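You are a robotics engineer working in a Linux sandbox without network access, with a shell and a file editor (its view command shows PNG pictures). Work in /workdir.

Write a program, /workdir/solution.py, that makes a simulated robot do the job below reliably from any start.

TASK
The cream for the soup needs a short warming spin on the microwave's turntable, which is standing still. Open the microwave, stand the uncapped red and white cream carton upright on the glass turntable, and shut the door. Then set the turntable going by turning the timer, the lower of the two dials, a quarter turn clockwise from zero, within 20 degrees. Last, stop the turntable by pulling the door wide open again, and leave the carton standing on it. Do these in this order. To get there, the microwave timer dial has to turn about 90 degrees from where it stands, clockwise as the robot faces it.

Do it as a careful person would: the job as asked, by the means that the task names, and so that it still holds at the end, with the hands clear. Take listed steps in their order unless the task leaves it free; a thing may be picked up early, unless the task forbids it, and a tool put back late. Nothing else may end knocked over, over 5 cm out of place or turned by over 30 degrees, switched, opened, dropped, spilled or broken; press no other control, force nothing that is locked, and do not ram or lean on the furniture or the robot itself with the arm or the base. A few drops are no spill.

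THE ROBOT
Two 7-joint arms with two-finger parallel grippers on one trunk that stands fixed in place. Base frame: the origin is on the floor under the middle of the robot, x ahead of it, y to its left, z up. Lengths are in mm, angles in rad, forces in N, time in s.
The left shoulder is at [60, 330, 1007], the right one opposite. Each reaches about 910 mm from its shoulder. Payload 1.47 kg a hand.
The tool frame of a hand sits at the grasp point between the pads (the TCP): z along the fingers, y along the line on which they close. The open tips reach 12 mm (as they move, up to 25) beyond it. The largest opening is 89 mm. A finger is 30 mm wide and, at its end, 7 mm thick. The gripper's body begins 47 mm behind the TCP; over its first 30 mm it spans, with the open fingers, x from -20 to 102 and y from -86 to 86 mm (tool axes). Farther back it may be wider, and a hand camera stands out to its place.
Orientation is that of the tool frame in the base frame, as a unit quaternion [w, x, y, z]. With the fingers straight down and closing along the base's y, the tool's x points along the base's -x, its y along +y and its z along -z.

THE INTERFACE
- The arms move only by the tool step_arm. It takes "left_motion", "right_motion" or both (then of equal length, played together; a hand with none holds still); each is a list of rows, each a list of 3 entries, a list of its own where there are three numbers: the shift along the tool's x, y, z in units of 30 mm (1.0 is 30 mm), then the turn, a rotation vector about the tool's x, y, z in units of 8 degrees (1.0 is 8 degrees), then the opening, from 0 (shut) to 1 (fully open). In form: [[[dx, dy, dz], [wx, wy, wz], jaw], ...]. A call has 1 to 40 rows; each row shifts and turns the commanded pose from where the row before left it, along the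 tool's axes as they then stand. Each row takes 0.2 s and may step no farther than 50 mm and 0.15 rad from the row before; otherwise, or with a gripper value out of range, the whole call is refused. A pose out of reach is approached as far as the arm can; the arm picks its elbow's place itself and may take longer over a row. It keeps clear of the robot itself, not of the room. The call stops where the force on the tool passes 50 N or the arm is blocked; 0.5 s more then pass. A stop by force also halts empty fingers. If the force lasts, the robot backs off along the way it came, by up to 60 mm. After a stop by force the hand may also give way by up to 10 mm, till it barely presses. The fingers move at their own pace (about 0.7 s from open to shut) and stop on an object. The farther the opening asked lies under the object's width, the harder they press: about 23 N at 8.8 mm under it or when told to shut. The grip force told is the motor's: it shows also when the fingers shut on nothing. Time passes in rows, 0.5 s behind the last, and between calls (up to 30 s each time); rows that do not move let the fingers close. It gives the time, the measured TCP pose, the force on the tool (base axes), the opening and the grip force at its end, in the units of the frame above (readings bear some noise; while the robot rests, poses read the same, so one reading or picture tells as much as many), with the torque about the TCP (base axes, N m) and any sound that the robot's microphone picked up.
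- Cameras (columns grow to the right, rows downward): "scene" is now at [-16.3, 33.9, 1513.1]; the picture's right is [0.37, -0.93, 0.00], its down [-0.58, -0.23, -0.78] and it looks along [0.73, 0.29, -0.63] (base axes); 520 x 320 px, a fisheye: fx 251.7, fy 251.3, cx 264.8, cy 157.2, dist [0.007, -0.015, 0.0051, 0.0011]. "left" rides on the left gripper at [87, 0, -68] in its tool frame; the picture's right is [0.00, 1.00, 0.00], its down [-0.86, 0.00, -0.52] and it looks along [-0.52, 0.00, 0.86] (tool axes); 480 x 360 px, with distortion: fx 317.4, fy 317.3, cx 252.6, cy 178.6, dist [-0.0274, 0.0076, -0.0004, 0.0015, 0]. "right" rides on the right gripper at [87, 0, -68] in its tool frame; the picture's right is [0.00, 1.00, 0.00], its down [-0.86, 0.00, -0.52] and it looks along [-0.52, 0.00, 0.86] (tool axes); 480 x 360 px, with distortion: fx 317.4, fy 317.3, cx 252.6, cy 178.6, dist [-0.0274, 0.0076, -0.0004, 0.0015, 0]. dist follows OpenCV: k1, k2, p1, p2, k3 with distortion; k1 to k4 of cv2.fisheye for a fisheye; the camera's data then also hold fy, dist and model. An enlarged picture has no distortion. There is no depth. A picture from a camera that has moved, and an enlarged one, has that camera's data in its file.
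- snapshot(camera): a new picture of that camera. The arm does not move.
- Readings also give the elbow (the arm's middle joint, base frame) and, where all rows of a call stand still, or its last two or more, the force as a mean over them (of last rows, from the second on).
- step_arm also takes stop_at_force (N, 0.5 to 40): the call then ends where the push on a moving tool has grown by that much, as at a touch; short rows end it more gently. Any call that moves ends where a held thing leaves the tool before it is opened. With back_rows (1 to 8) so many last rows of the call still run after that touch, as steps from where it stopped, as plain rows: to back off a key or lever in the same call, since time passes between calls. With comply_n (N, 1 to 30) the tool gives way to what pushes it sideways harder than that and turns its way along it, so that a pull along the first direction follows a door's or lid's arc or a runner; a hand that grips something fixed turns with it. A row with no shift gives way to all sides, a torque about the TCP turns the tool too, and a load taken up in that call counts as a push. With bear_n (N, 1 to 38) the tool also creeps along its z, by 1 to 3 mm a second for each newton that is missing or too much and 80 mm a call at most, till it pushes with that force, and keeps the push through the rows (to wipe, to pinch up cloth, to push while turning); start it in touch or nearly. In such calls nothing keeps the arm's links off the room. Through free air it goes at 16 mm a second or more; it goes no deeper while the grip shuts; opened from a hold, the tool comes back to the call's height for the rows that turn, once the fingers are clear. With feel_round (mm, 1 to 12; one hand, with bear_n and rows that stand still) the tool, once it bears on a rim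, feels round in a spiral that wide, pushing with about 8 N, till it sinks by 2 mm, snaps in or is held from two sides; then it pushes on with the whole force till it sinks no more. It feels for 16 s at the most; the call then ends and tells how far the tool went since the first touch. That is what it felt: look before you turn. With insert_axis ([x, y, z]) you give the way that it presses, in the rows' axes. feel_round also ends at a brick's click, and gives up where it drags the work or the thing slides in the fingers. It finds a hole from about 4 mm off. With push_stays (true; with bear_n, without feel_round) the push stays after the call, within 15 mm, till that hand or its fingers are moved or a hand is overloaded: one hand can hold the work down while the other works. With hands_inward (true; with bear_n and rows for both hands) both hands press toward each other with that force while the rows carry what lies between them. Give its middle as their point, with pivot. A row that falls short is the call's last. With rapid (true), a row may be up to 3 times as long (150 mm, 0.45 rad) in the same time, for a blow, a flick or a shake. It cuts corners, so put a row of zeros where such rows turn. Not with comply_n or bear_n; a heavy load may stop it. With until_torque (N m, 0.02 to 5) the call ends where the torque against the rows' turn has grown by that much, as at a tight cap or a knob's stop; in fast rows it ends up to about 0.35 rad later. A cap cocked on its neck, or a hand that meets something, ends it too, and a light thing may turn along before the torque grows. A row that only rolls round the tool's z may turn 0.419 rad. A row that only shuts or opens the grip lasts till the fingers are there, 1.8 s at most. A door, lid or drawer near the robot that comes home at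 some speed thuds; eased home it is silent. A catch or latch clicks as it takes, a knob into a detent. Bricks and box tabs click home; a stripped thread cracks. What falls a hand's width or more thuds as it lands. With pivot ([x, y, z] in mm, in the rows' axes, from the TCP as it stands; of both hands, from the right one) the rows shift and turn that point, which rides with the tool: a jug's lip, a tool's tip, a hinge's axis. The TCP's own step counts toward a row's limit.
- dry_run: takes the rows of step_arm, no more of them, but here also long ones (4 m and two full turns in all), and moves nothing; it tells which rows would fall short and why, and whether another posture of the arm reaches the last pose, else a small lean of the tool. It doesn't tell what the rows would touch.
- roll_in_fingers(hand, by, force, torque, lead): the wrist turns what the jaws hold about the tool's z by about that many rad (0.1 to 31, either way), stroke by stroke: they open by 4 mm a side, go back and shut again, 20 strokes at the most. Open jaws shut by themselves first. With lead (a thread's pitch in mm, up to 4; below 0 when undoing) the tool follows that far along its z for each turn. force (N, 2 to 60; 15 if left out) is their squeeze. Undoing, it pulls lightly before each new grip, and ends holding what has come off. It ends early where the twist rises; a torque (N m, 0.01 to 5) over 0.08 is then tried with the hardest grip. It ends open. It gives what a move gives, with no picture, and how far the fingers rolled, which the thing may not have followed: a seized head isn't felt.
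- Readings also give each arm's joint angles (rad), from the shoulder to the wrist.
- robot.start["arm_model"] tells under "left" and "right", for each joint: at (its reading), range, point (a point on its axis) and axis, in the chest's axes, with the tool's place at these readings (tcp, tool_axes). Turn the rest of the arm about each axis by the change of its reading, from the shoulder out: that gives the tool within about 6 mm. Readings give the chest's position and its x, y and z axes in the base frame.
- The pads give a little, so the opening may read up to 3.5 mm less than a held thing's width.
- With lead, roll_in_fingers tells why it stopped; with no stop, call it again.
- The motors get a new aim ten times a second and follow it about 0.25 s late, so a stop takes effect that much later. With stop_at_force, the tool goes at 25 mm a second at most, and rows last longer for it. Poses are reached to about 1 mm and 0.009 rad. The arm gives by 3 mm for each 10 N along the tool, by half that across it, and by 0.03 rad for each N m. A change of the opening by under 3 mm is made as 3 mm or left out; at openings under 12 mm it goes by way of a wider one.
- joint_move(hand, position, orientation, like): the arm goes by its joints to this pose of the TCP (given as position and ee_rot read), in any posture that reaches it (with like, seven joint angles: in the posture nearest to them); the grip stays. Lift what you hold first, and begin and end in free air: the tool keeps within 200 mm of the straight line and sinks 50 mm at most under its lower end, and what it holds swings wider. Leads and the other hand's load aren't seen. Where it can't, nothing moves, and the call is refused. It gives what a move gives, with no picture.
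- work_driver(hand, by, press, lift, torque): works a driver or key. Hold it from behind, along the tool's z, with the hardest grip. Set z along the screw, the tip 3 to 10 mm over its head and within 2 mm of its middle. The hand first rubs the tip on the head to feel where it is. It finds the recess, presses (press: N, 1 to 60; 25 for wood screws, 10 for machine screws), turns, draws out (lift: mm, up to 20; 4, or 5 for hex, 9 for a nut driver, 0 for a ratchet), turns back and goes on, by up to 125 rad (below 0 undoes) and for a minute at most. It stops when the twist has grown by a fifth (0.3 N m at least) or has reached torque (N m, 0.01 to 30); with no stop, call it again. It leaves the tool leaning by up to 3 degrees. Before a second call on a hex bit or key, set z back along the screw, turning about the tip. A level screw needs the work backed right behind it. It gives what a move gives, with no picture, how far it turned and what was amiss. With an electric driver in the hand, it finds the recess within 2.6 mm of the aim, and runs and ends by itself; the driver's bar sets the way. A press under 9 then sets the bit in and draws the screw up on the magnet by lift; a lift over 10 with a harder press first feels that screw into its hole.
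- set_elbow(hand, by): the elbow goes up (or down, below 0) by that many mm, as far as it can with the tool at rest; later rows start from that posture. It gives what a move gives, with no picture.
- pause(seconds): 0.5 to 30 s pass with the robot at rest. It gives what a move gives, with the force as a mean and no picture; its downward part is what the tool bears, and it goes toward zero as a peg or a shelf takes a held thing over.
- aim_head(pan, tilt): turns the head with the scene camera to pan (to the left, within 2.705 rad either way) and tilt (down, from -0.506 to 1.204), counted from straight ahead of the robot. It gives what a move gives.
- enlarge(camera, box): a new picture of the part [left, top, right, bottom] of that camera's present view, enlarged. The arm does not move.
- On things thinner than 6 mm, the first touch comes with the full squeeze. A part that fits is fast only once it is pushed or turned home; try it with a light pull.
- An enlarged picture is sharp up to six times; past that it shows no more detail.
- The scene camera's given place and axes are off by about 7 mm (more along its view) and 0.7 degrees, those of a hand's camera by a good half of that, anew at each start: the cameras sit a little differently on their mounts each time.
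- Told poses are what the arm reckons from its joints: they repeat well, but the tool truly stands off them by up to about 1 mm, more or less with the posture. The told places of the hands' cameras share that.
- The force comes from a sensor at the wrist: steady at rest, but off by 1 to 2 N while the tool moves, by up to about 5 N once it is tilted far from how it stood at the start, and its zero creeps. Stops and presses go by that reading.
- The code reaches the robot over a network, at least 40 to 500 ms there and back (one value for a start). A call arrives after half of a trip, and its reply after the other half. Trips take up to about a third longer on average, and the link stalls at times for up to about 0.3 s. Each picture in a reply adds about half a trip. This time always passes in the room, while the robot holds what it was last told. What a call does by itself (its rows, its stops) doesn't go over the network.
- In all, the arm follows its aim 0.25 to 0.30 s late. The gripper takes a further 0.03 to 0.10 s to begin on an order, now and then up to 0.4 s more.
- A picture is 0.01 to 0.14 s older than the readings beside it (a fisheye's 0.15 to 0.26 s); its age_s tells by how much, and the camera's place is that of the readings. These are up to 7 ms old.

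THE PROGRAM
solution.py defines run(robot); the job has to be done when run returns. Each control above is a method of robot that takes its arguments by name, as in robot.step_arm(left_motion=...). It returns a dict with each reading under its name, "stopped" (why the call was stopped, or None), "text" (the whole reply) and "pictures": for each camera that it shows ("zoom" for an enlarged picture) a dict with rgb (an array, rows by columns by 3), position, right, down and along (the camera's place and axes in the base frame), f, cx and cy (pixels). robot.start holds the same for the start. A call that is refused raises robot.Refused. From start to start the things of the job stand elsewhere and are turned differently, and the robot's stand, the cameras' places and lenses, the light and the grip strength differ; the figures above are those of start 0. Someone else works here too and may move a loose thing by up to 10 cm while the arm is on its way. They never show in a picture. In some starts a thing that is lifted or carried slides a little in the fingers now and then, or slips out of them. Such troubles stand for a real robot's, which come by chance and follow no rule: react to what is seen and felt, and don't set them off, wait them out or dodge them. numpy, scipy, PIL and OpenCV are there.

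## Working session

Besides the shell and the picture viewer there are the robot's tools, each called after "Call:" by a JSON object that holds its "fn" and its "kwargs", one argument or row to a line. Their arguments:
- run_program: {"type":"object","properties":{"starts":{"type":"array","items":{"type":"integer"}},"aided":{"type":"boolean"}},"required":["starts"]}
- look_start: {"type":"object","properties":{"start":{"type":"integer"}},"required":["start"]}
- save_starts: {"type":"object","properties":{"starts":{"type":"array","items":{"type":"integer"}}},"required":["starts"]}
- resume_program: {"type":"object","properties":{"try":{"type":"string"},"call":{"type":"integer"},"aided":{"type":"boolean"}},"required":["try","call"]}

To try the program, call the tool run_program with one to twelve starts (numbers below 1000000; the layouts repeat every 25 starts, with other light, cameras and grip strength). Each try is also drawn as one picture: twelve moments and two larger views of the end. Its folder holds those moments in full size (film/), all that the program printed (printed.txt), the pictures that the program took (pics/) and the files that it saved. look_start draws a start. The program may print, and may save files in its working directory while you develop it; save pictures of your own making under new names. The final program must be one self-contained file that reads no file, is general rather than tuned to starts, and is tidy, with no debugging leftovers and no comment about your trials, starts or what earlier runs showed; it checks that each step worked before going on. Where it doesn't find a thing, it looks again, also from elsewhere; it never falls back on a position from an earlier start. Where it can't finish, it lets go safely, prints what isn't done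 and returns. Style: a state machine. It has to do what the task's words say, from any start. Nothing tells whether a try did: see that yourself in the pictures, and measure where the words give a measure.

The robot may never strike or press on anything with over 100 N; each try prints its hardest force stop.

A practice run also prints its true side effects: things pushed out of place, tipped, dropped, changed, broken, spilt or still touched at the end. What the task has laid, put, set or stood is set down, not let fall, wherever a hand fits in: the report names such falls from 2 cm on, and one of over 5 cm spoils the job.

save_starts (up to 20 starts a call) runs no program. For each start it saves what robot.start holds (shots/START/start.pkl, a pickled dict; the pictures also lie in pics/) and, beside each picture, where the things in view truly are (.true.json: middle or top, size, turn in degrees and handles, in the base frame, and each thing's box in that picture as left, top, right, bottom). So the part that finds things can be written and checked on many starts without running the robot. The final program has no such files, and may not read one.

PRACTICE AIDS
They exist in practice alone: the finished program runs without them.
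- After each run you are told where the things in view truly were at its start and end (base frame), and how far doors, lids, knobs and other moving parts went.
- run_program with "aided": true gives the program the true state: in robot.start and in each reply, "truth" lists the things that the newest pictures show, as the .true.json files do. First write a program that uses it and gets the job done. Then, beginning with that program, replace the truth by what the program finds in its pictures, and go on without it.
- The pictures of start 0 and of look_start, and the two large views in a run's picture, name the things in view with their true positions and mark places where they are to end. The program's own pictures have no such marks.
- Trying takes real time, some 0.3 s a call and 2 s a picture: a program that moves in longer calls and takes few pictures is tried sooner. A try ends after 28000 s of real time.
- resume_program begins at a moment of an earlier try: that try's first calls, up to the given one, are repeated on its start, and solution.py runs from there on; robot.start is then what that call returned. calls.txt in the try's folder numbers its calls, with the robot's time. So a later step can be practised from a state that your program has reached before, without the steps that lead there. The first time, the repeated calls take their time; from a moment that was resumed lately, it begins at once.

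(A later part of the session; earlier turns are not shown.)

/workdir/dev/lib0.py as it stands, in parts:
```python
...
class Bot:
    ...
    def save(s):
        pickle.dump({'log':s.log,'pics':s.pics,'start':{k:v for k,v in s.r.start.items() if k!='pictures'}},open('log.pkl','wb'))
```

Call:
{"fn": "run_program", "kwargs": {
  "starts": [5303,5305,5309,5313,5314,5315,5316,5317,5318,5321,5322,5323]
}}

```text
start 5303: the program ran to its end; ended at 286 s after 180 calls; force stops 0; side effects: none; picture: runs/019_start5303/film.png
truly, at the start (base frame, mm): microwave door middle [616.0, 36.0, 1051.0], turned to 0.0 degrees (shut 0.0, open 100.0); light cream carton middle [454.0, 351.0, 976.0], turned 149.0 degrees; microwave timer dial middle [588.0, -193.0, 1007.0], turned to 0.0 degrees (shut 0.0, open 300.0); microwave power dial middle [588.0, -193.0, 1104.0], turned to 180.0 degrees (shut 0.0, open 180.0)
truly, at the end (base frame, mm): microwave door middle [430.0, 200.0, 1051.0], turned to 92.0 degrees (shut 0.0, open 100.0); light cream carton middle [779.0, 30.0, 1028.0], turned 154.0 degrees; microwave plate top [781.0, 28.0, 962.0], turned -100.0 degrees; microwave timer dial middle [588.0, -193.0, 1007.0], turned to 90.0 degrees (shut 0.0, open 300.0)
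truly, parts that move: microwave door turns from 0 (shut) to 100 (open) degrees: 0 at the start, 0 to 92 on the way, 92 at the end; microwave timer dial turns from 0 (shut) to 300 (open) degrees: 0 at the start, 0 to 98.1 on the way, 90 at the end; microwave power dial turns from 0 (shut) to 180 (open) degrees: 180 at the start, 180 to 180 on the way, 180 at the end; microwave turntable turns from 0 (shut) to 90 (open) degrees: 0 at the start, 0 to 1070.2 on the way, 1070.2 at the end
Done: the carton has had its spin, and stands on the turntable behind the open door.

start 5305: the program ran to its end; ended at 255 s after 170 calls; force stops 0; side effects: none; picture: runs/019_start5305/film.png
truly, at the start (base frame, mm): microwave door middle [666.0, -64.0, 1051.0], turned to 0.0 degrees (shut 0.0, open 100.0); light cream carton middle [577.0, 292.0, 976.0], turned 69.0 degrees; microwave timer dial middle [639.0, -293.0, 1007.0], turned to 0.0 degrees (shut 0.0, open 300.0); microwave power dial middle [639.0, -293.0, 1104.0], turned to 180.0 degrees (shut 0.0, open 180.0)
truly, at the end (base frame, mm): microwave door middle [480.0, 100.0, 1051.0], turned to 92.1 degrees (shut 0.0, open 100.0); light cream carton middle [832.0, -73.0, 1028.0], turned -7.0 degrees; microwave plate top [832.0, -72.0, 962.0], turned -171.0 degrees; microwave timer dial middle [639.0, -293.0, 1007.0], turned to 91.0 degrees (shut 0.0, open 300.0)
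truly, parts that move: microwave door turns from 0 (shut) to 100 (open) degrees: 0 at the start, 0 to 92.3 on the way, 92.1 at the end; microwave timer dial turns from 0 (shut) to 300 (open) degrees: 0 at the start, 0 to 98.1 on the way, 91 at the end; microwave power dial turns from 0 (shut) to 180 (open) degrees: 180 at the start, 180 to 180 on the way, 180 at the end; microwave turntable turns from 0 (shut) to 90 (open) degrees: 0 at the start, 0 to 998.9 on the way, 998.9 at the end
Done: the carton has had its spin, and stands on the turntable behind the open door.

start 5309: the program ran to its end; ended at 303 s after 169 calls; force stops 0; side effects: none; picture: runs/019_start5309/film.png
truly, at the start (base frame, mm): microwave door middle [666.0, -64.0, 1051.0], turned to 0.0 degrees (shut 0.0, open 100.0); light cream carton middle [593.0, 366.0, 976.0], turned 68.0 degrees; microwave plate top [831.0, -72.0, 962.0], turned -90.0 degrees; microwave timer dial middle [638.0, -293.0, 1007.0], turned to 0.0 degrees (shut 0.0, open 300.0); microwave power dial middle [638.0, -293.0, 1104.0], turned to 180.0 degrees (shut 0.0, open 180.0)
truly, at the end (base frame, mm): microwave door middle [480.0, 98.0, 1051.0], turned to 91.2 degrees (shut 0.0, open 100.0); light cream carton middle [831.0, -71.0, 1028.0], turned 170.0 degrees; microwave plate top [831.0, -72.0, 962.0], turned 6.0 degrees; microwave timer dial middle [638.0, -293.0, 1007.0], turned to 89.2 degrees (shut 0.0, open 300.0)
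truly, parts that move: microwave door turns from 0 (shut) to 100 (open) degrees: 0 at the start, 0 to 91.6 on the way, 91.2 at the end; microwave timer dial turns from 0 (shut) to 300 (open) degrees: 0 at the start, 0 to 98 on the way, 89.2 at the end; microwave power dial turns from 0 (shut) to 180 (open) degrees: 180 at the start, 180 to 180 on the way, 180 at the end; microwave turntable turns from 0 (shut) to 90 (open) degrees: 0 at the start, 0 to 1176.4 on the way, 1176.4 at the end
Done: the carton has had its spin, and stands on the turntable behind the open door.

start 5313: the program ran to its end; ended at 315 s after 171 calls; force stops 0; side effects: none; picture: runs/019_start5313/film.png
truly, at the start (base frame, mm): microwave door middle [616.0, -14.0, 1051.0], turned to 0.0 degrees (shut 0.0, open 100.0); light cream carton middle [586.0, 256.0, 976.0], turned -48.0 degrees; microwave timer dial middle [588.0, -243.0, 1007.0], turned to 0.0 degrees (shut 0.0, open 300.0); microwave power dial middle [588.0, -243.0, 1104.0], turned to 180.0 degrees (shut 0.0, open 180.0)
truly, at the end (base frame, mm): microwave door middle [430.0, 150.0, 1051.0], turned to 92.1 degrees (shut 0.0, open 100.0); light cream carton middle [781.0, -25.0, 1028.0], turned 106.0 degrees; microwave plate top [781.0, -22.0, 962.0], turned 32.0 degrees; microwave timer dial middle [588.0, -243.0, 1007.0], turned to 89.9 degrees (shut 0.0, open 300.0)
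truly, parts that move: microwave door turns from 0 (shut) to 100 (open) degrees: 0 at the start, 0 to 92.1 on the way, 92.1 at the end; microwave timer dial turns from 0 (shut) to 300 (open) degrees: 0 at the start, 0 to 98.7 on the way, 89.9 at the end; microwave power dial turns from 0 (shut) to 180 (open) degrees: 180 at the start, 180 to 180 on the way, 180 at the end; microwave turntable turns from 0 (shut) to 90 (open) degrees: 0 at the start, 0 to 1202.2 on the way, 1202.2 at the end
Done: the carton has had its spin, and stands on the turntable behind the open door.

start 5314: the program ran to its end; ended at 249 s after 170 calls; force stops 0; side effects: none; picture: runs/019_start5314/film.png
truly, at the start (base frame, mm): microwave door middle [616.0, -114.0, 1051.0], turned to 0.0 degrees (shut 0.0, open 100.0); light cream carton middle [554.0, 194.0, 976.0], turned -148.0 degrees; microwave timer dial middle [589.0, -343.0, 1007.0], turned to 0.0 degrees (shut 0.0, open 300.0); microwave power dial middle [589.0, -343.0, 1104.0], turned to 180.0 degrees (shut 0.0, open 180.0)
truly, at the end (base frame, mm): microwave door middle [430.0, 50.0, 1051.0], turned to 92.0 degrees (shut 0.0, open 100.0); light cream carton middle [783.0, -122.0, 1028.0], turned 141.0 degrees; microwave plate top [782.0, -122.0, 962.0], turned 157.0 degrees; microwave timer dial middle [589.0, -343.0, 1007.0], turned to 91.5 degrees (shut 0.0, open 300.0); microwave power dial middle [589.0, -343.0, 1104.0], turned to 180.0 degrees (shut 0.0, open 180.0)
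truly, parts that move: microwave door turns from 0 (shut) to 100 (open) degrees: 0 at the start, 0 to 92.3 on the way, 92 at the end; microwave timer dial turns from 0 (shut) to 300 (open) degrees: 0 at the start, 0 to 98.3 on the way, 91.5 at the end; microwave power dial turns from 0 (shut) to 180 (open) degrees: 180 at the start, 180 to 180 on the way, 180 at the end; microwave turntable turns from 0 (shut) to 90 (open) degrees: 0 at the start, 0 to 967.2 on the way, 967.2 at the end
Done: the carton has had its spin, and stands on the turntable behind the open door.

start 5315: the program ran to its end; ended at 276 s after 170 calls; force stops 0; side effects: none; picture: runs/019_start5315/film.png
truly, at the start (base frame, mm): microwave door middle [666.0, -64.0, 1051.0], turned to 0.0 degrees (shut 0.0, open 100.0); light cream carton middle [527.0, 385.0, 976.0], turned 7.0 degrees; microwave plate top [832.0, -72.0, 962.0], turned -90.0 degrees; microwave timer dial middle [639.0, -293.0, 1007.0], turned to 0.0 degrees (shut 0.0, open 300.0); microwave power dial middle [639.0, -293.0, 1104.0], turned to 180.0 degrees (shut 0.0, open 180.0)
truly, at the end (base frame, mm): microwave door middle [480.0, 102.0, 1051.0], turned to 92.5 degrees (shut 0.0, open 100.0); light cream carton middle [833.0, -69.0, 1028.0], turned 55.0 degrees; microwave plate top [832.0, -72.0, 962.0], turned -110.0 degrees; microwave timer dial middle [639.0, -293.0, 1007.0], turned to 90.6 degrees (shut 0.0, open 300.0)
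truly, parts that move: microwave door turns from 0 (shut) to 100 (open) degrees: 0 at the start, 0 to 92.6 on the way, 92.5 at the end; microwave timer dial turns from 0 (shut) to 300 (open) degrees: 0 at the start, 0 to 98.1 on the way, 90.6 at the end; microwave power dial turns from 0 (shut) to 180 (open) degrees: 180 at the start, 180 to 180 on the way, 180 at the end; microwave turntable turns from 0 (shut) to 90 (open) degrees: 0 at the start, 0 to 1060.3 on the way, 1060.3 at the end
Done: the carton has had its spin, and stands on the turntable behind the open door.

start 5316: the program ran to its end; ended at 305 s after 171 calls; force stops 0; side effects: none; picture: runs/019_start5316/film.png
truly, at the start (base frame, mm): microwave door middle [666.0, 36.0, 1051.0], turned to 0.0 degrees (shut 0.0, open 100.0); light cream carton middle [515.0, 293.0, 976.0], turned 34.0 degrees; microwave plate top [831.0, 28.0, 962.0], turned -90.0 degrees; microwave timer dial middle [639.0, -193.0, 1007.0], turned to 0.0 degrees (shut 0.0, open 300.0); microwave power dial middle [639.0, -193.0, 1104.0], turned to 180.0 degrees (shut 0.0, open 180.0)
truly, at the end (base frame, mm): microwave door middle [480.0, 200.0, 1051.0], turned to 91.9 degrees (shut 0.0, open 100.0); light cream carton middle [832.0, 30.0, 1028.0], turned -148.0 degrees; microwave plate top [831.0, 28.0, 962.0], turned 39.0 degrees; microwave timer dial middle [639.0, -193.0, 1007.0], turned to 89.5 degrees (shut 0.0, open 300.0)
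truly, parts that move: microwave door turns from 0 (shut) to 100 (open) degrees: 0 at the start, 0 to 92.1 on the way, 91.9 at the end; microwave timer dial turns from 0 (shut) to 300 (open) degrees: 0 at the start, 0 to 98.3 on the way, 89.5 at the end; microwave power dial turns from 0 (shut) to 180 (open) degrees: 180 at the start, 180 to 180 on the way, 180 at the end; microwave turntable turns from 0 (shut) to 90 (open) degrees: 0 at the start, 0 to 1209.4 on the way, 1209.4 at the end
Done: the carton has had its spin, and stands on the turntable behind the open door.

start 5317: the program ran to its end; ended at 300 s after 172 calls; force stops 0; side effects: none; picture: runs/019_start5317/film.png
truly, at the start (base frame, mm): microwave door middle [666.0, -14.0, 1051.0], turned to 0.0 degrees (shut 0.0, open 100.0); light cream carton middle [572.0, 352.0, 976.0], turned -172.0 degrees; microwave timer dial middle [639.0, -243.0, 1007.0], turned to 0.0 degrees (shut 0.0, open 300.0); microwave power dial middle [639.0, -243.0, 1104.0], turned to 180.0 degrees (shut 0.0, open 180.0)
truly, at the end (base frame, mm): microwave door middle [480.0, 149.0, 1051.0], turned to 91.7 degrees (shut 0.0, open 100.0); light cream carton middle [832.0, -24.0, 1028.0], turned -104.0 degrees; microwave plate top [832.0, -22.0, 962.0], turned -1.0 degrees; microwave timer dial middle [639.0, -243.0, 1007.0], turned to 89.6 degrees (shut 0.0, open 300.0)
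truly, parts that move: microwave door turns from 0 (shut) to 100 (open) degrees: 0 at the start, 0 to 92.1 on the way, 91.7 at the end; microwave timer dial turns from 0 (shut) to 300 (open) degrees: 0 at the start, 0 to 98.2 on the way, 89.6 at the end; microwave power dial turns from 0 (shut) to 180 (open) degrees: 180 at the start, 180 to 180 on the way, 180 at the end; microwave turntable turns from 0 (shut) to 90 (open) degrees: 0 at the start, 0 to 1168.5 on the way, 1168.5 at the end
Done: the carton has had its spin, and stands on the turntable behind the open door.

start 5318: the program ran to its end; ended at 261 s after 168 calls; force stops 0; side effects: none; picture: runs/019_start5318/film.png
truly, at the start (base frame, mm): microwave door middle [666.0, 36.0, 1051.0], turned to 0.0 degrees (shut 0.0, open 100.0); light cream carton middle [601.0, 358.0, 976.0], turned -119.0 degrees; microwave timer dial middle [638.0, -193.0, 1007.0], turned to 0.0 degrees (shut 0.0, open 300.0); microwave power dial middle [638.0, -193.0, 1104.0], turned to 180.0 degrees (shut 0.0, open 180.0)
truly, at the end (base frame, mm): microwave door middle [480.0, 201.0, 1051.0], turned to 92.2 degrees (shut 0.0, open 100.0); light cream carton middle [833.0, 27.0, 1028.0], turned -107.0 degrees; microwave plate top [831.0, 28.0, 962.0], turned -96.0 degrees; microwave timer dial middle [638.0, -193.0, 1007.0], turned to 90.9 degrees (shut 0.0, open 300.0)
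truly, parts that move: microwave door turns from 0 (shut) to 100 (open) degrees: 0 at the start, 0 to 92.2 on the way, 92.2 at the end; microwave timer dial turns from 0 (shut) to 300 (open) degrees: 0 at the start, 0 to 98.7 on the way, 90.9 at the end; microwave power dial turns from 0 (shut) to 180 (open) degrees: 180 at the start, 180 to 180 on the way, 180 at the end; microwave turntable turns from 0 (shut) to 90 (open) degrees: 0 at the start, 0 to 1074.1 on the way, 1074.1 at the end
Done: the carton has had its spin, and stands on the turntable behind the open door.

start 5321: the program ran to its end; ended at 398 s after 211 calls; force stops 0; side effects: none; picture: runs/019_start5321/film.png
truly, at the start (base frame, mm): microwave door middle [616.0, 36.0, 1051.0], turned to 0.0 degrees (shut 0.0, open 100.0); light cream carton middle [512.0, 360.0, 976.0], turned -147.0 degrees; microwave timer dial middle [588.0, -193.0, 1007.0], turned to 0.0 degrees (shut 0.0, open 300.0); microwave power dial middle [588.0, -193.0, 1104.0], turned to 180.0 degrees (shut 0.0, open 180.0)
truly, at the end (base frame, mm): microwave door middle [430.0, 201.0, 1051.0], turned to 92.3 degrees (shut 0.0, open 100.0); light cream carton middle [785.0, 27.0, 1028.0], turned -101.0 degrees; microwave plate top [781.0, 28.0, 962.0], turned -85.0 degrees; microwave timer dial middle [588.0, -193.0, 1007.0], turned to 87.2 degrees (shut 0.0, open 300.0)
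truly, parts that move: microwave door turns from 0 (shut) to 100 (open) degrees: 0 at the start, 0 to 92.3 on the way, 92.3 at the end; microwave timer dial turns from 0 (shut) to 300 (open) degrees: 0 at the start, 0 to 98.2 on the way, 87.2 at the end; microwave power dial turns from 0 (shut) to 180 (open) degrees: 180 at the start, 180 to 180 on the way, 180 at the end; microwave turntable turns from 0 (shut) to 90 (open) degrees: 0 at the start, 0 to 1445.1 on the way, 1445.1 at the end
Trouble in load_carton: the carton has slipped in the fingers
Done: the carton has had its spin, and stands on the turntable behind the open door.

start 5322: the program ran to its end; ended at 256 s after 169 calls; force stops 0; side effects: none; picture: runs/019_start5322/film.png
truly, at the start (base frame, mm): microwave door middle [616.0, -14.0, 1051.0], turned to 0.0 degrees (shut 0.0, open 100.0); light cream carton middle [574.0, 330.0, 976.0], turned 29.0 degrees; microwave timer dial middle [588.0, -243.0, 1007.0], turned to 0.0 degrees (shut 0.0, open 300.0); microwave power dial middle [588.0, -243.0, 1104.0], turned to 180.0 degrees (shut 0.0, open 180.0)
truly, at the end (base frame, mm): microwave door middle [430.0, 151.0, 1051.0], turned to 92.4 degrees (shut 0.0, open 100.0); light cream carton middle [782.0, -25.0, 1028.0], turned -12.0 degrees; microwave plate top [781.0, -22.0, 962.0], turned -176.0 degrees; microwave timer dial middle [588.0, -243.0, 1007.0], turned to 91.3 degrees (shut 0.0, open 300.0)
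truly, parts that move: microwave door turns from 0 (shut) to 100 (open) degrees: 0 at the start, 0 to 92.4 on the way, 92.4 at the end; microwave timer dial turns from 0 (shut) to 300 (open) degrees: 0 at the start, 0 to 98.4 on the way, 91.3 at the end; microwave power dial turns from 0 (shut) to 180 (open) degrees: 180 at the start, 180 to 180 on the way, 180 at the end; microwave turntable turns from 0 (shut) to 90 (open) degrees: 0 at the start, 0 to 994.3 on the way, 994.3 at the end
Done: the carton has had its spin, and stands on the turntable behind the open door.

start 5323: the program ran to its end; ended at 293 s after 172 calls; force stops 0; side effects: none; picture: runs/019_start5323/film.png
truly, at the start (base frame, mm): microwave door middle [666.0, 36.0, 1051.0], turned to 0.0 degrees (shut 0.0, open 100.0); light cream carton middle [544.0, 319.0, 976.0], turned 145.0 degrees; microwave timer dial middle [639.0, -193.0, 1007.0], turned to 0.0 degrees (shut 0.0, open 300.0); microwave power dial middle [639.0, -193.0, 1104.0], turned to 180.0 degrees (shut 0.0, open 180.0)
truly, at the end (base frame, mm): microwave door middle [480.0, 201.0, 1051.0], turned to 92.2 degrees (shut 0.0, open 100.0); light cream carton middle [830.0, 29.0, 1028.0], turned -168.0 degrees; microwave plate top [831.0, 28.0, 962.0], turned -62.0 degrees; microwave timer dial middle [639.0, -193.0, 1007.0], turned to 91.0 degrees (shut 0.0, open 300.0)
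truly, parts that move: microwave door turns from 0 (shut) to 100 (open) degrees: 0 at the start, 0 to 92.3 on the way, 92.2 at the end; microwave timer dial turns from 0 (shut) to 300 (open) degrees: 0 at the start, 0 to 98.8 on the way, 91 at the end; microwave power dial turns from 0 (shut) to 180 (open) degrees: 180 at the start, 180 to 180 on the way, 180 at the end; microwave turntable turns from 0 (shut) to 90 (open) degrees: 0 at the start, 0 to 1108.5 on the way, 1108.5 at the end
Done: the carton has had its spin, and stands on the turntable behind the open door.
```

Call:
{"fn": "run_program", "kwargs": {
  "starts": [77724,77711,77712,77719,77720,431236,431237,431244,431245,90001,90008,90015]
}}

```text
start 77724: the program ran to its end; ended at 303 s after 174 calls; force stops 0; side effects: none; picture: runs/020_start77724/film.png
truly, at the start (base frame, mm): microwave door middle [666.0, -64.0, 1051.0], turned to 0.0 degrees (shut 0.0, open 100.0); light cream carton middle [513.0, 214.0, 976.0], turned -6.0 degrees; microwave timer dial middle [638.0, -293.0, 1007.0], turned to 0.0 degrees (shut 0.0, open 300.0); microwave power dial middle [638.0, -293.0, 1104.0], turned to 180.0 degrees (shut 0.0, open 180.0)
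truly, at the end (base frame, mm): microwave door middle [480.0, 99.0, 1051.0], turned to 91.7 degrees (shut 0.0, open 100.0); light cream carton middle [832.0, -72.0, 1028.0], turned 57.0 degrees; microwave plate top [831.0, -72.0, 962.0], turned -15.0 degrees; microwave timer dial middle [638.0, -293.0, 1007.0], turned to 89.7 degrees (shut 0.0, open 300.0)
truly, parts that move: microwave door turns from 0 (shut) to 100 (open) degrees: 0 at the start, 0 to 92.1 on the way, 91.7 at the end; microwave timer dial turns from 0 (shut) to 300 (open) degrees: 0 at the start, 0 to 98.2 on the way, 89.7 at the end; microwave power dial turns from 0 (shut) to 180 (open) degrees: 180 at the start, 180 to 180 on the way, 180 at the end; microwave turntable turns from 0 (shut) to 90 (open) degrees: 0 at the start, 0 to 1154.7 on the way, 1154.7 at the end
Done: the carton has had its spin, and stands on the turntable behind the open door.

start 77711: the program ran to its end; ended at 388 s after 242 calls; force stops 0; side effects: none; picture: runs/020_start77711/film.png
truly, at the start (base frame, mm): microwave door middle [461.0, -481.0, 1051.0], turned to 0.0 degrees (shut 0.0, open 100.0); light cream carton middle [614.0, -110.0, 976.0], turned -1.0 degrees; microwave timer dial middle [279.0, -624.0, 1007.0], turned to 0.0 degrees (shut 0.0, open 300.0); microwave power dial middle [279.0, -624.0, 1104.0], turned to 180.0 degrees (shut 0.0, open 180.0); microwave turntable middle [572.0, -604.0, 958.0], turned to 0.0 degrees (shut 0.0, open 90.0)
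truly, at the end (base frame, mm): microwave door middle [446.0, -233.0, 1051.0], turned to 92.2 degrees (shut 0.0, open 100.0); light cream carton middle [572.0, -611.0, 1028.0], turned 41.0 degrees; microwave plate top [572.0, -604.0, 962.0], turned 14.0 degrees; microwave timer dial middle [279.0, -624.0, 1007.0], turned to 89.6 degrees (shut 0.0, open 300.0); microwave power dial middle [279.0, -624.0, 1104.0], turned to 180.0 degrees (shut 0.0, open 180.0)
truly, parts that move: microwave door turns from 0 (shut) to 100 (open) degrees: 0 at the start, 0 to 92.2 on the way, 92.2 at the end; microwave timer dial turns from 0 (shut) to 300 (open) degrees: 0 at the start, 0 to 98.9 on the way, 89.6 at the end; microwave power dial turns from 0 (shut) to 180 (open) degrees: 180 at the start, 180 to 180 on the way, 180 at the end; microwave turntable turns from 0 (shut) to 90 (open) degrees: 0 at the start, 0 to 1228.6 on the way, 1228.6 at the end
Trouble in load_carton: the carton is no longer where it was
Trouble in load_carton: the right arm found no free way
Done: the carton has had its spin, and stands on the turntable behind the open door.

start 77712: the program ran to its end; ended at 360 s after 201 calls; force stops 0; side effects: none; picture: runs/020_start77712/film.png
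truly, at the start (base frame, mm): microwave door middle [496.0, -446.0, 1051.0], turned to 0.0 degrees (shut 0.0, open 100.0); light cream carton middle [612.0, -166.0, 976.0], turned -20.0 degrees; microwave timer dial middle [314.0, -588.0, 1007.0], turned to 0.0 degrees (shut 0.0, open 300.0); microwave power dial middle [314.0, -588.0, 1104.0], turned to 180.0 degrees (shut 0.0, open 180.0)
truly, at the end (base frame, mm): microwave door middle [481.0, -198.0, 1051.0], turned to 92.0 degrees (shut 0.0, open 100.0); light cream carton middle [610.0, -568.0, 1028.0], turned 169.0 degrees; microwave plate top [607.0, -569.0, 962.0], turned 90.0 degrees; microwave timer dial middle [314.0, -588.0, 1007.0], turned to 87.7 degrees (shut 0.0, open 300.0); microwave power dial middle [314.0, -588.0, 1104.0], turned to 180.0 degrees (shut 0.0, open 180.0)
truly, parts that move: microwave door turns from 0 (shut) to 100 (open) degrees: 0 at the start, 0 to 92.1 on the way, 92 at the end; microwave timer dial turns from 0 (shut) to 300 (open) degrees: 0 at the start, 0 to 97.8 on the way, 87.7 at the end; microwave power dial turns from 0 (shut) to 180 (open) degrees: 180 at the start, 180 to 180 on the way, 180 at the end; microwave turntable turns from 0 (shut) to 90 (open) degrees: 0 at the start, 0 to 1305.1 on the way, 1305.1 at the end
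Done: the carton has had its spin, and stands on the turntable behind the open door.

start 77719: the program ran to its end; ended at 297 s after 191 calls; force stops 0; side effects: none; picture: runs/020_start77719/film.png
truly, at the start (base frame, mm): microwave door middle [461.0, -481.0, 1051.0], turned to 0.0 degrees (shut 0.0, open 100.0); light cream carton middle [609.0, -98.0, 976.0], turned 94.0 degrees; microwave timer dial middle [279.0, -624.0, 1007.0], turned to 0.0 degrees (shut 0.0, open 300.0); microwave power dial middle [279.0, -624.0, 1104.0], turned to 180.0 degrees (shut 0.0, open 180.0)
truly, at the end (base frame, mm): microwave door middle [445.0, -233.0, 1051.0], turned to 91.9 degrees (shut 0.0, open 100.0); light cream carton middle [550.0, -587.0, 1028.0], turned 91.0 degrees; microwave timer dial middle [279.0, -624.0, 1007.0], turned to 91.4 degrees (shut 0.0, open 300.0); microwave power dial middle [279.0, -624.0, 1104.0], turned to 180.0 degrees (shut 0.0, open 180.0)
truly, parts that move: microwave door turns from 0 (shut) to 100 (open) degrees: 0 at the start, 0 to 91.9 on the way, 91.9 at the end; microwave timer dial turns from 0 (shut) to 300 (open) degrees: 0 at the start, 0 to 99.2 on the way, 91.4 at the end; microwave power dial turns from 0 (shut) to 180 (open) degrees: 180 at the start, 180 to 180 on the way, 180 at the end; microwave turntable turns from 0 (shut) to 90 (open) degrees: 0 at the start, 0 to 1093.3 on the way, 1093.3 at the end
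Done: the carton has had its spin, and stands on the turntable behind the open door.

start 77720: the program ran to its end; ended at 339 s after 199 calls; force stops 0; side effects: none; picture: runs/020_start77720/film.png
truly, at the start (base frame, mm): microwave door middle [461.0, -481.0, 1051.0], turned to 0.0 degrees (shut 0.0, open 100.0); light cream carton middle [519.0, -198.0, 976.0], turned -133.0 degrees; microwave timer dial middle [279.0, -624.0, 1007.0], turned to 0.0 degrees (shut 0.0, open 300.0); microwave turntable middle [572.0, -604.0, 958.0], turned to 0.0 degrees (shut 0.0, open 90.0)
truly, at the end (base frame, mm): microwave door middle [445.0, -233.0, 1051.0], turned to 92.0 degrees (shut 0.0, open 100.0); light cream carton middle [585.0, -620.0, 1028.0], turned -19.0 degrees; microwave plate top [572.0, -604.0, 962.0], turned 41.0 degrees; microwave timer dial middle [279.0, -624.0, 1007.0], turned to 89.6 degrees (shut 0.0, open 300.0); microwave power dial middle [279.0, -624.0, 1104.0], turned to 180.0 degrees (shut 0.0, open 180.0)
truly, parts that move: microwave door turns from 0 (shut) to 100 (open) degrees: 0 at the start, 0 to 92 on the way, 92 at the end; microwave timer dial turns from 0 (shut) to 300 (open) degrees: 0 at the start, 0 to 98.8 on the way, 89.6 at the end; microwave turntable turns from 0 (shut) to 90 (open) degrees: 0 at the start, 0 to 1256.3 on the way, 1256.3 at the end; microwave power dial turns from 0 (shut) to 180 (open) degrees: 180 at the start, 180 to 180 on the way, 180 at the end
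Done: the carton has had its spin, and stands on the turntable behind the open door.

start 431236: the program ran to its end; ended at 302 s after 198 calls; force stops 0; side effects: none; picture: runs/020_start431236/film.png
truly, at the start (base frame, mm): microwave door middle [461.0, -481.0, 1051.0], turned to 0.0 degrees (shut 0.0, open 100.0); light cream carton middle [614.0, -110.0, 976.0], turned -1.0 degrees; microwave timer dial middle [279.0, -624.0, 1007.0], turned to 0.0 degrees (shut 0.0, open 300.0); microwave power dial middle [279.0, -624.0, 1104.0], turned to 180.0 degrees (shut 0.0, open 180.0); microwave turntable middle [572.0, -604.0, 958.0], turned to 0.0 degrees (shut 0.0, open 90.0)
truly, at the end (base frame, mm): microwave door middle [445.0, -233.0, 1051.0], turned to 92.1 degrees (shut 0.0, open 100.0); light cream carton middle [565.0, -592.0, 1028.0], turned -115.0 degrees; microwave plate top [572.0, -604.0, 962.0], turned -145.0 degrees; microwave timer dial middle [279.0, -624.0, 1007.0], turned to 89.9 degrees (shut 0.0, open 300.0); microwave power dial middle [279.0, -624.0, 1104.0], turned to 180.0 degrees (shut 0.0, open 180.0)
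truly, parts that move: microwave door turns from 0 (shut) to 100 (open) degrees: 0 at the start, 0 to 92.1 on the way, 92.1 at the end; microwave timer dial turns from 0 (shut) to 300 (open) degrees: 0 at the start, 0 to 97.8 on the way, 89.9 at the end; microwave power dial turns from 0 (shut) to 180 (open) degrees: 180 at the start, 180 to 180 on the way, 180 at the end; microwave turntable turns from 0 (shut) to 90 (open) degrees: 0 at the start, 0 to 1069.5 on the way, 1069.5 at the end
Done: the carton has had its spin, and stands on the turntable behind the open door.

start 431237: the program ran to its end; ended at 338 s after 213 calls; force stops 0; side effects: none; picture: runs/020_start431237/film.png
truly, at the start (base frame, mm): microwave door middle [496.0, -446.0, 1051.0], turned to 0.0 degrees (shut 0.0, open 100.0); light cream carton middle [612.0, -166.0, 976.0], turned -20.0 degrees; microwave timer dial middle [314.0, -588.0, 1007.0], turned to 0.0 degrees (shut 0.0, open 300.0); microwave power dial middle [314.0, -588.0, 1104.0], turned to 180.0 degrees (shut 0.0, open 180.0)
truly, at the end (base frame, mm): microwave door middle [481.0, -197.0, 1051.0], turned to 92.3 degrees (shut 0.0, open 100.0); light cream carton middle [610.0, -568.0, 1028.0], turned -123.0 degrees; microwave plate top [607.0, -569.0, 962.0], turned 159.0 degrees; microwave timer dial middle [314.0, -588.0, 1007.0], turned to 84.7 degrees (shut 0.0, open 300.0); microwave power dial middle [314.0, -588.0, 1104.0], turned to 180.0 degrees (shut 0.0, open 180.0)
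truly, parts that move: microwave door turns from 0 (shut) to 100 (open) degrees: 0 at the start, 0 to 92.3 on the way, 92.3 at the end; microwave timer dial turns from 0 (shut) to 300 (open) degrees: 0 at the start, 0 to 98.2 on the way, 84.7 at the end; microwave power dial turns from 0 (shut) to 180 (open) degrees: 180 at the start, 180 to 180 on the way, 180 at the end; microwave turntable turns from 0 (shut) to 90 (open) degrees: 0 at the start, 0 to 1734.1 on the way, 1734.1 at the end
Trouble in open_door: the posture that the arm has taken leaves too little room
Done: the carton has had its spin, and stands on the turntable behind the open door.

start 431244: the program ran to its end; ended at 364 s after 219 calls; force stops 0; side effects: none; picture: runs/020_start431244/film.png
truly, at the start (base frame, mm): microwave door middle [461.0, -481.0, 1051.0], turned to 0.0 degrees (shut 0.0, open 100.0); light cream carton middle [609.0, -98.0, 976.0], turned 94.0 degrees; microwave timer dial middle [279.0, -624.0, 1007.0], turned to 0.0 degrees (shut 0.0, open 300.0); microwave power dial middle [279.0, -624.0, 1104.0], turned to 180.0 degrees (shut 0.0, open 180.0); microwave turntable middle [572.0, -604.0, 958.0], turned to 0.0 degrees (shut 0.0, open 90.0)
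truly, at the end (base frame, mm): microwave door middle [445.0, -233.0, 1051.0], turned to 91.9 degrees (shut 0.0, open 100.0); light cream carton middle [553.0, -608.0, 1028.0], turned 36.0 degrees; microwave plate top [572.0, -604.0, 962.0], turned -85.0 degrees; microwave timer dial middle [279.0, -624.0, 1007.0], turned to 90.0 degrees (shut 0.0, open 300.0); microwave power dial middle [279.0, -624.0, 1104.0], turned to 180.0 degrees (shut 0.0, open 180.0)
truly, parts that move: microwave door turns from 0 (shut) to 100 (open) degrees: 0 at the start, 0 to 92 on the way, 91.9 at the end; microwave timer dial turns from 0 (shut) to 300 (open) degrees: 0 at the start, 0 to 98.5 on the way, 90 at the end; microwave power dial turns from 0 (shut) to 180 (open) degrees: 180 at the start, 180 to 180 on the way, 180 at the end; microwave turntable turns from 0 (shut) to 90 (open) degrees: 0 at the start, 0 to 1129.6 on the way, 1129.6 at the end
Trouble in shift_carton: the carton has slipped in the fingers
Done: the carton has had its spin, and stands on the turntable behind the open door.

start 431245: the program ran to its end; ended at 364 s after 207 calls; force stops 0; side effects: none; picture: runs/020_start431245/film.png
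truly, at the start (base frame, mm): microwave door middle [461.0, -481.0, 1051.0], turned to 0.0 degrees (shut 0.0, open 100.0); light cream carton middle [519.0, -198.0, 976.0], turned -133.0 degrees; microwave plate top [572.0, -604.0, 962.0], turned -135.0 degrees; microwave timer dial middle [279.0, -624.0, 1007.0], turned to 0.0 degrees (shut 0.0, open 300.0); microwave turntable middle [572.0, -604.0, 958.0], turned to 0.0 degrees (shut 0.0, open 90.0)
truly, at the end (base frame, mm): microwave door middle [445.0, -233.0, 1051.0], turned to 92.1 degrees (shut 0.0, open 100.0); light cream carton middle [583.0, -585.0, 1028.0], turned -6.0 degrees; microwave plate top [572.0, -604.0, 962.0], turned 146.0 degrees; microwave timer dial middle [279.0, -624.0, 1007.0], turned to 87.8 degrees (shut 0.0, open 300.0); microwave power dial middle [279.0, -624.0, 1104.0], turned to 180.0 degrees (shut 0.0, open 180.0)
truly, parts that move: microwave door turns from 0 (shut) to 100 (open) degrees: 0 at the start, 0 to 92.2 on the way, 92.1 at the end; microwave timer dial turns from 0 (shut) to 300 (open) degrees: 0 at the start, 0 to 97.7 on the way, 87.8 at the end; microwave turntable turns from 0 (shut) to 90 (open) degrees: 0 at the start, 0 to 1361.2 on the way, 1361.2 at the end; microwave power dial turns from 0 (shut) to 180 (open) degrees: 180 at the start, 180 to 180 on the way, 180 at the end
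Done: the carton has had its spin, and stands on the turntable behind the open door.

start 90001: the program ran to its end; ended at 262 s after 167 calls; force stops 0; side effects: none; picture: runs/020_start90001/film.png
truly, at the start (base frame, mm): microwave door middle [666.0, 36.0, 1051.0], turned to 0.0 degrees (shut 0.0, open 100.0); light cream carton middle [540.0, 327.0, 976.0], turned -39.0 degrees; microwave plate top [831.0, 28.0, 962.0], turned -90.0 degrees; microwave timer dial middle [639.0, -193.0, 1007.0], turned to 0.0 degrees (shut 0.0, open 300.0)
truly, at the end (base frame, mm): microwave door middle [480.0, 201.0, 1051.0], turned to 92.3 degrees (shut 0.0, open 100.0); light cream carton middle [830.0, 32.0, 1028.0], turned -47.0 degrees; microwave plate top [831.0, 28.0, 962.0], turned -124.0 degrees; microwave timer dial middle [639.0, -193.0, 1007.0], turned to 91.1 degrees (shut 0.0, open 300.0)
truly, parts that move: microwave door turns from 0 (shut) to 100 (open) degrees: 0 at the start, 0 to 92.3 on the way, 92.3 at the end; microwave timer dial turns from 0 (shut) to 300 (open) degrees: 0 at the start, 0 to 98.6 on the way, 91.1 at the end; microwave power dial turns from 0 (shut) to 180 (open) degrees: 180 at the start, 180 to 180 on the way, 180 at the end; microwave turntable turns from 0 (shut) to 90 (open) degrees: 0 at the start, 0 to 1046.4 on the way, 1046.4 at the end
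Done: the carton has had its spin, and stands on the turntable behind the open door.

start 90008: the program ran to its end; ended at 253 s after 176 calls; force stops 0; side effects: none; picture: runs/020_start90008/film.png
truly, at the start (base frame, mm): microwave door middle [616.0, 36.0, 1051.0], turned to 0.0 degrees (shut 0.0, open 100.0); light cream carton middle [463.0, 317.0, 976.0], turned 157.0 degrees; microwave timer dial middle [589.0, -193.0, 1007.0], turned to 0.0 degrees (shut 0.0, open 300.0); microwave power dial middle [589.0, -193.0, 1104.0], turned to 180.0 degrees (shut 0.0, open 180.0)
truly, at the end (base frame, mm): microwave door middle [430.0, 200.0, 1051.0], turned to 92.1 degrees (shut 0.0, open 100.0); light cream carton middle [780.0, 26.0, 1028.0], turned -91.0 degrees; microwave plate top [781.0, 28.0, 962.0], turned 10.0 degrees; microwave timer dial middle [589.0, -193.0, 1007.0], turned to 89.5 degrees (shut 0.0, open 300.0)
truly, parts that move: microwave door turns from 0 (shut) to 100 (open) degrees: 0 at the start, 0 to 92.1 on the way, 92.1 at the end; microwave timer dial turns from 0 (shut) to 300 (open) degrees: 0 at the start, 0 to 98.2 on the way, 89.5 at the end; microwave power dial turns from 0 (shut) to 180 (open) degrees: 180 at the start, 180 to 180 on the way, 180 at the end; microwave turntable turns from 0 (shut) to 90 (open) degrees: 0 at the start, 0 to 1180.4 on the way, 1180.4 at the end
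Done: the carton has had its spin, and stands on the turntable behind the open door.

start 90015: the program ran to its end; ended at 344 s after 169 calls; force stops 0; side effects: none; picture: runs/020_start90015/film.png
truly, at the start (base frame, mm): microwave door middle [666.0, -64.0, 1051.0], turned to 0.0 degrees (shut 0.0, open 100.0); light cream carton middle [527.0, 385.0, 976.0], turned 7.0 degrees; microwave timer dial middle [638.0, -293.0, 1007.0], turned to 0.0 degrees (shut 0.0, open 300.0); microwave power dial middle [638.0, -293.0, 1104.0], turned to 180.0 degrees (shut 0.0, open 180.0)
truly, at the end (base frame, mm): microwave door middle [480.0, 100.0, 1051.0], turned to 92.0 degrees (shut 0.0, open 100.0); light cream carton middle [833.0, -72.0, 1028.0], turned -91.0 degrees; microwave plate top [831.0, -72.0, 962.0], turned 106.0 degrees; microwave timer dial middle [638.0, -293.0, 1007.0], turned to 88.8 degrees (shut 0.0, open 300.0)
truly, parts that move: microwave door turns from 0 (shut) to 100 (open) degrees: 0 at the start, 0 to 92.2 on the way, 92 at the end; microwave timer dial turns from 0 (shut) to 300 (open) degrees: 0 at the start, 0 to 98.3 on the way, 88.8 at the end; microwave power dial turns from 0 (shut) to 180 (open) degrees: 180 at the start, 180 to 180 on the way, 180 at the end; microwave turntable turns from 0 (shut) to 90 (open) degrees: 0 at the start, 0 to 1276.1 on the way, 1276.1 at the end
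Done: the carton has had its spin, and stands on the turntable behind the open door.
```

```bash
cd /workdir/runs/020_start77711; ls pics | grep png | tr '\n' ' '; awk '{print}' calls.txt | sed -n 75,135p | tr '\n' ';'
```

```text
000_left.png 000_right.png 000_scene.png 016_scene.png 018_scene.png 019_zoom.png 020_left.png 021_right.png 023_scene.png 024_zoom.png 026_scene.png 027_zoom.png 033_right.png 035_right.png 044_right.png 046_right.png 048_right.png 053_right.png 056_right.png 058_right.png 061_right.png 072_scene.png 073_zoom.png 075_scene.png 076_zoom.png 082_right.png 083_scene.png 084_zoom.png 098_scene.png 099_zoom.png 101_scene.png 102_zoom.png 103_zoom.png 124_right.png 140_scene.png 141_zoom.png 143_scene.png 144_zoom.png 145_zoom.png 148_scene.png 149_zoom.png 151_scene.png 152_zoom.png 153_zoom.png 166_right.png 169_right.png 171_right.png 175_right.png 177_right.png 180_right.png 183_right.png 200_scene.png 201_zoom.png 203_scene.png 204_zoom.png 220_scene.png 221_zoom.png 234_right.png 235_zoom.png 241_right.png 242_zoom.png 250_scene.png 251_zoom.png 256_right.png 268_scene.png 269_zoom.png 271_scene.png 272_zoom.png 75 107.8 s step_arm;76 113.0 s step_arm;77 114.2 s step_arm;78 115.7 s step_arm;79 118.8 s step_arm;80 121.4 s step_arm;81 122.6 s joint_move;82 123.6 s aim_head;83 123.7 s snapshot;84 123.8 s enlarge;85 124.9 s aim_head;86 125.0 s snapshot;87 125.1 s enlarge;88 125.7 s enlarge;89 130.5 s step_arm;90 131.8 s joint_move;91 133.2 s step_arm;92 134.5 s joint_move;93 135.9 s step_arm;94 137.2 s joint_move;95 138.8 s step_arm;96 139.6 s step_arm;97 140.9 s joint_move;98 142.2 s step_arm;99 143.4 s joint_move;100 144.6 s step_arm;101 145.9 s joint_move;102 146.9 s step_arm;103 148.1 s joint_move;104 148.2 s dry_run;105 149.4 s step_arm;106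 149.4 s snapshot;107 150.6 s step_arm;108 152.5 s step_arm;109 153.9 s joint_move;110 155.7 s step_arm;111 157.0 s joint_move;112 158.6 s step_arm;113 159.9 s joint_move;114 161.9 s step_arm;115 163.1 s joint_move;116 163.9 s step_arm;117 165.4 s step_arm;118 166.5 s joint_move;119 167.6 s aim_head;120 167.7 s snapshot;121 167.8 s enlarge;122 168.9 s aim_head;123 169.0 s snapshot;124 169.1 s enlarge;125 169.7 s enlarge;126 200.8 s aim_head;127 200.9 s snapshot;128 201.0 s enlarge;129 202.1 s aim_head;130 202.2 s snapshot;131 202.3 s enlarge;132 203.0 s enlarge;133 214.6 s step_arm;134 215.9 s joint_move;135 217.9 s step_arm;
```

View /workdir/runs/020_start77711/film.png

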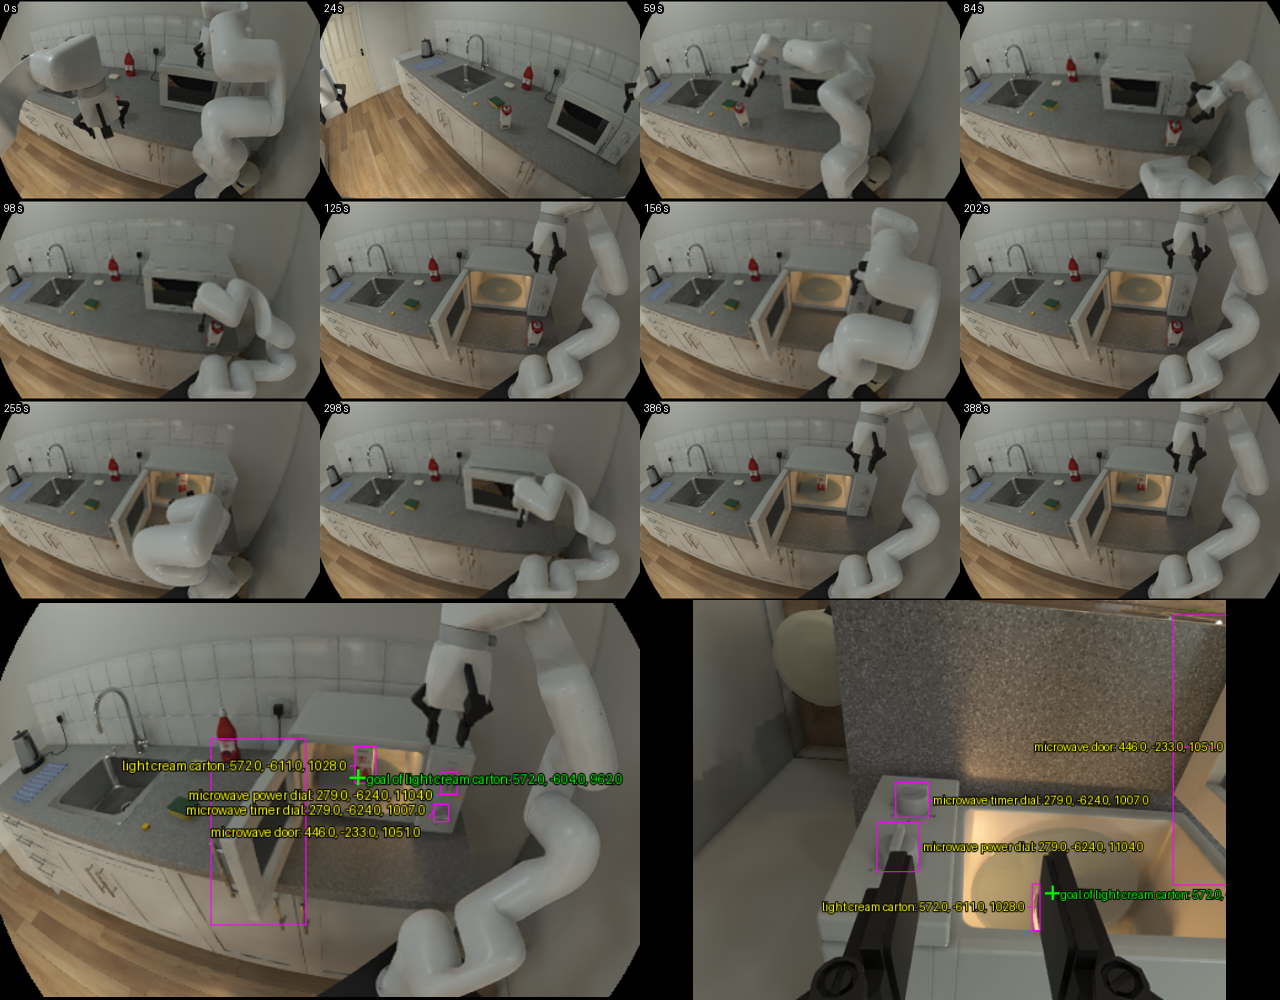

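```bash
cd /workdir; python - <<'E'
from PIL import Image
d='runs/020_start77711/pics/'
ims=[Image.open(d+n) for n in('124_right.png','166_right.png','169_right.png')]
m=Image.new('RGB',(1440,360))
for i,im in enumerate(ims): m.paste(im,(480*i,0))
m.save('m.png')
E
grep -n "right" runs/020_start77711/pics/124_right.json | head -3; cat runs/020_start77711/pics/124_right.json | tr -d ' \n' | head -c 700
```

```text
1:{"position": [82.2, -611.9, 1156.0], "right": [0.7526, -0.6585, -0.0035], "down": [-0.3523, -0.3981, -0.847], "along": [0.5564, 0.6386, -0.5316], "f": 317.4, "cx": 252.6, "cy": 178.6, "fy": 317.3, "dist": [-0.0274, 0.0076, -0.0004, 0.0015, 0], "model": "radial", "age_s": 0.076}
{"position":[82.2,-611.9,1156.0],"right":[0.7526,-0.6585,-0.0035],"down":[-0.3523,-0.3981,-0.847],"along":[0.5564,0.6386,-0.5316],"f":317.4,"cx":252.6,"cy":178.6,"fy":317.3,"dist":[-0.0274,0.0076,-0.0004,0.0015,0],"model":"radial","age_s":0.076}
```

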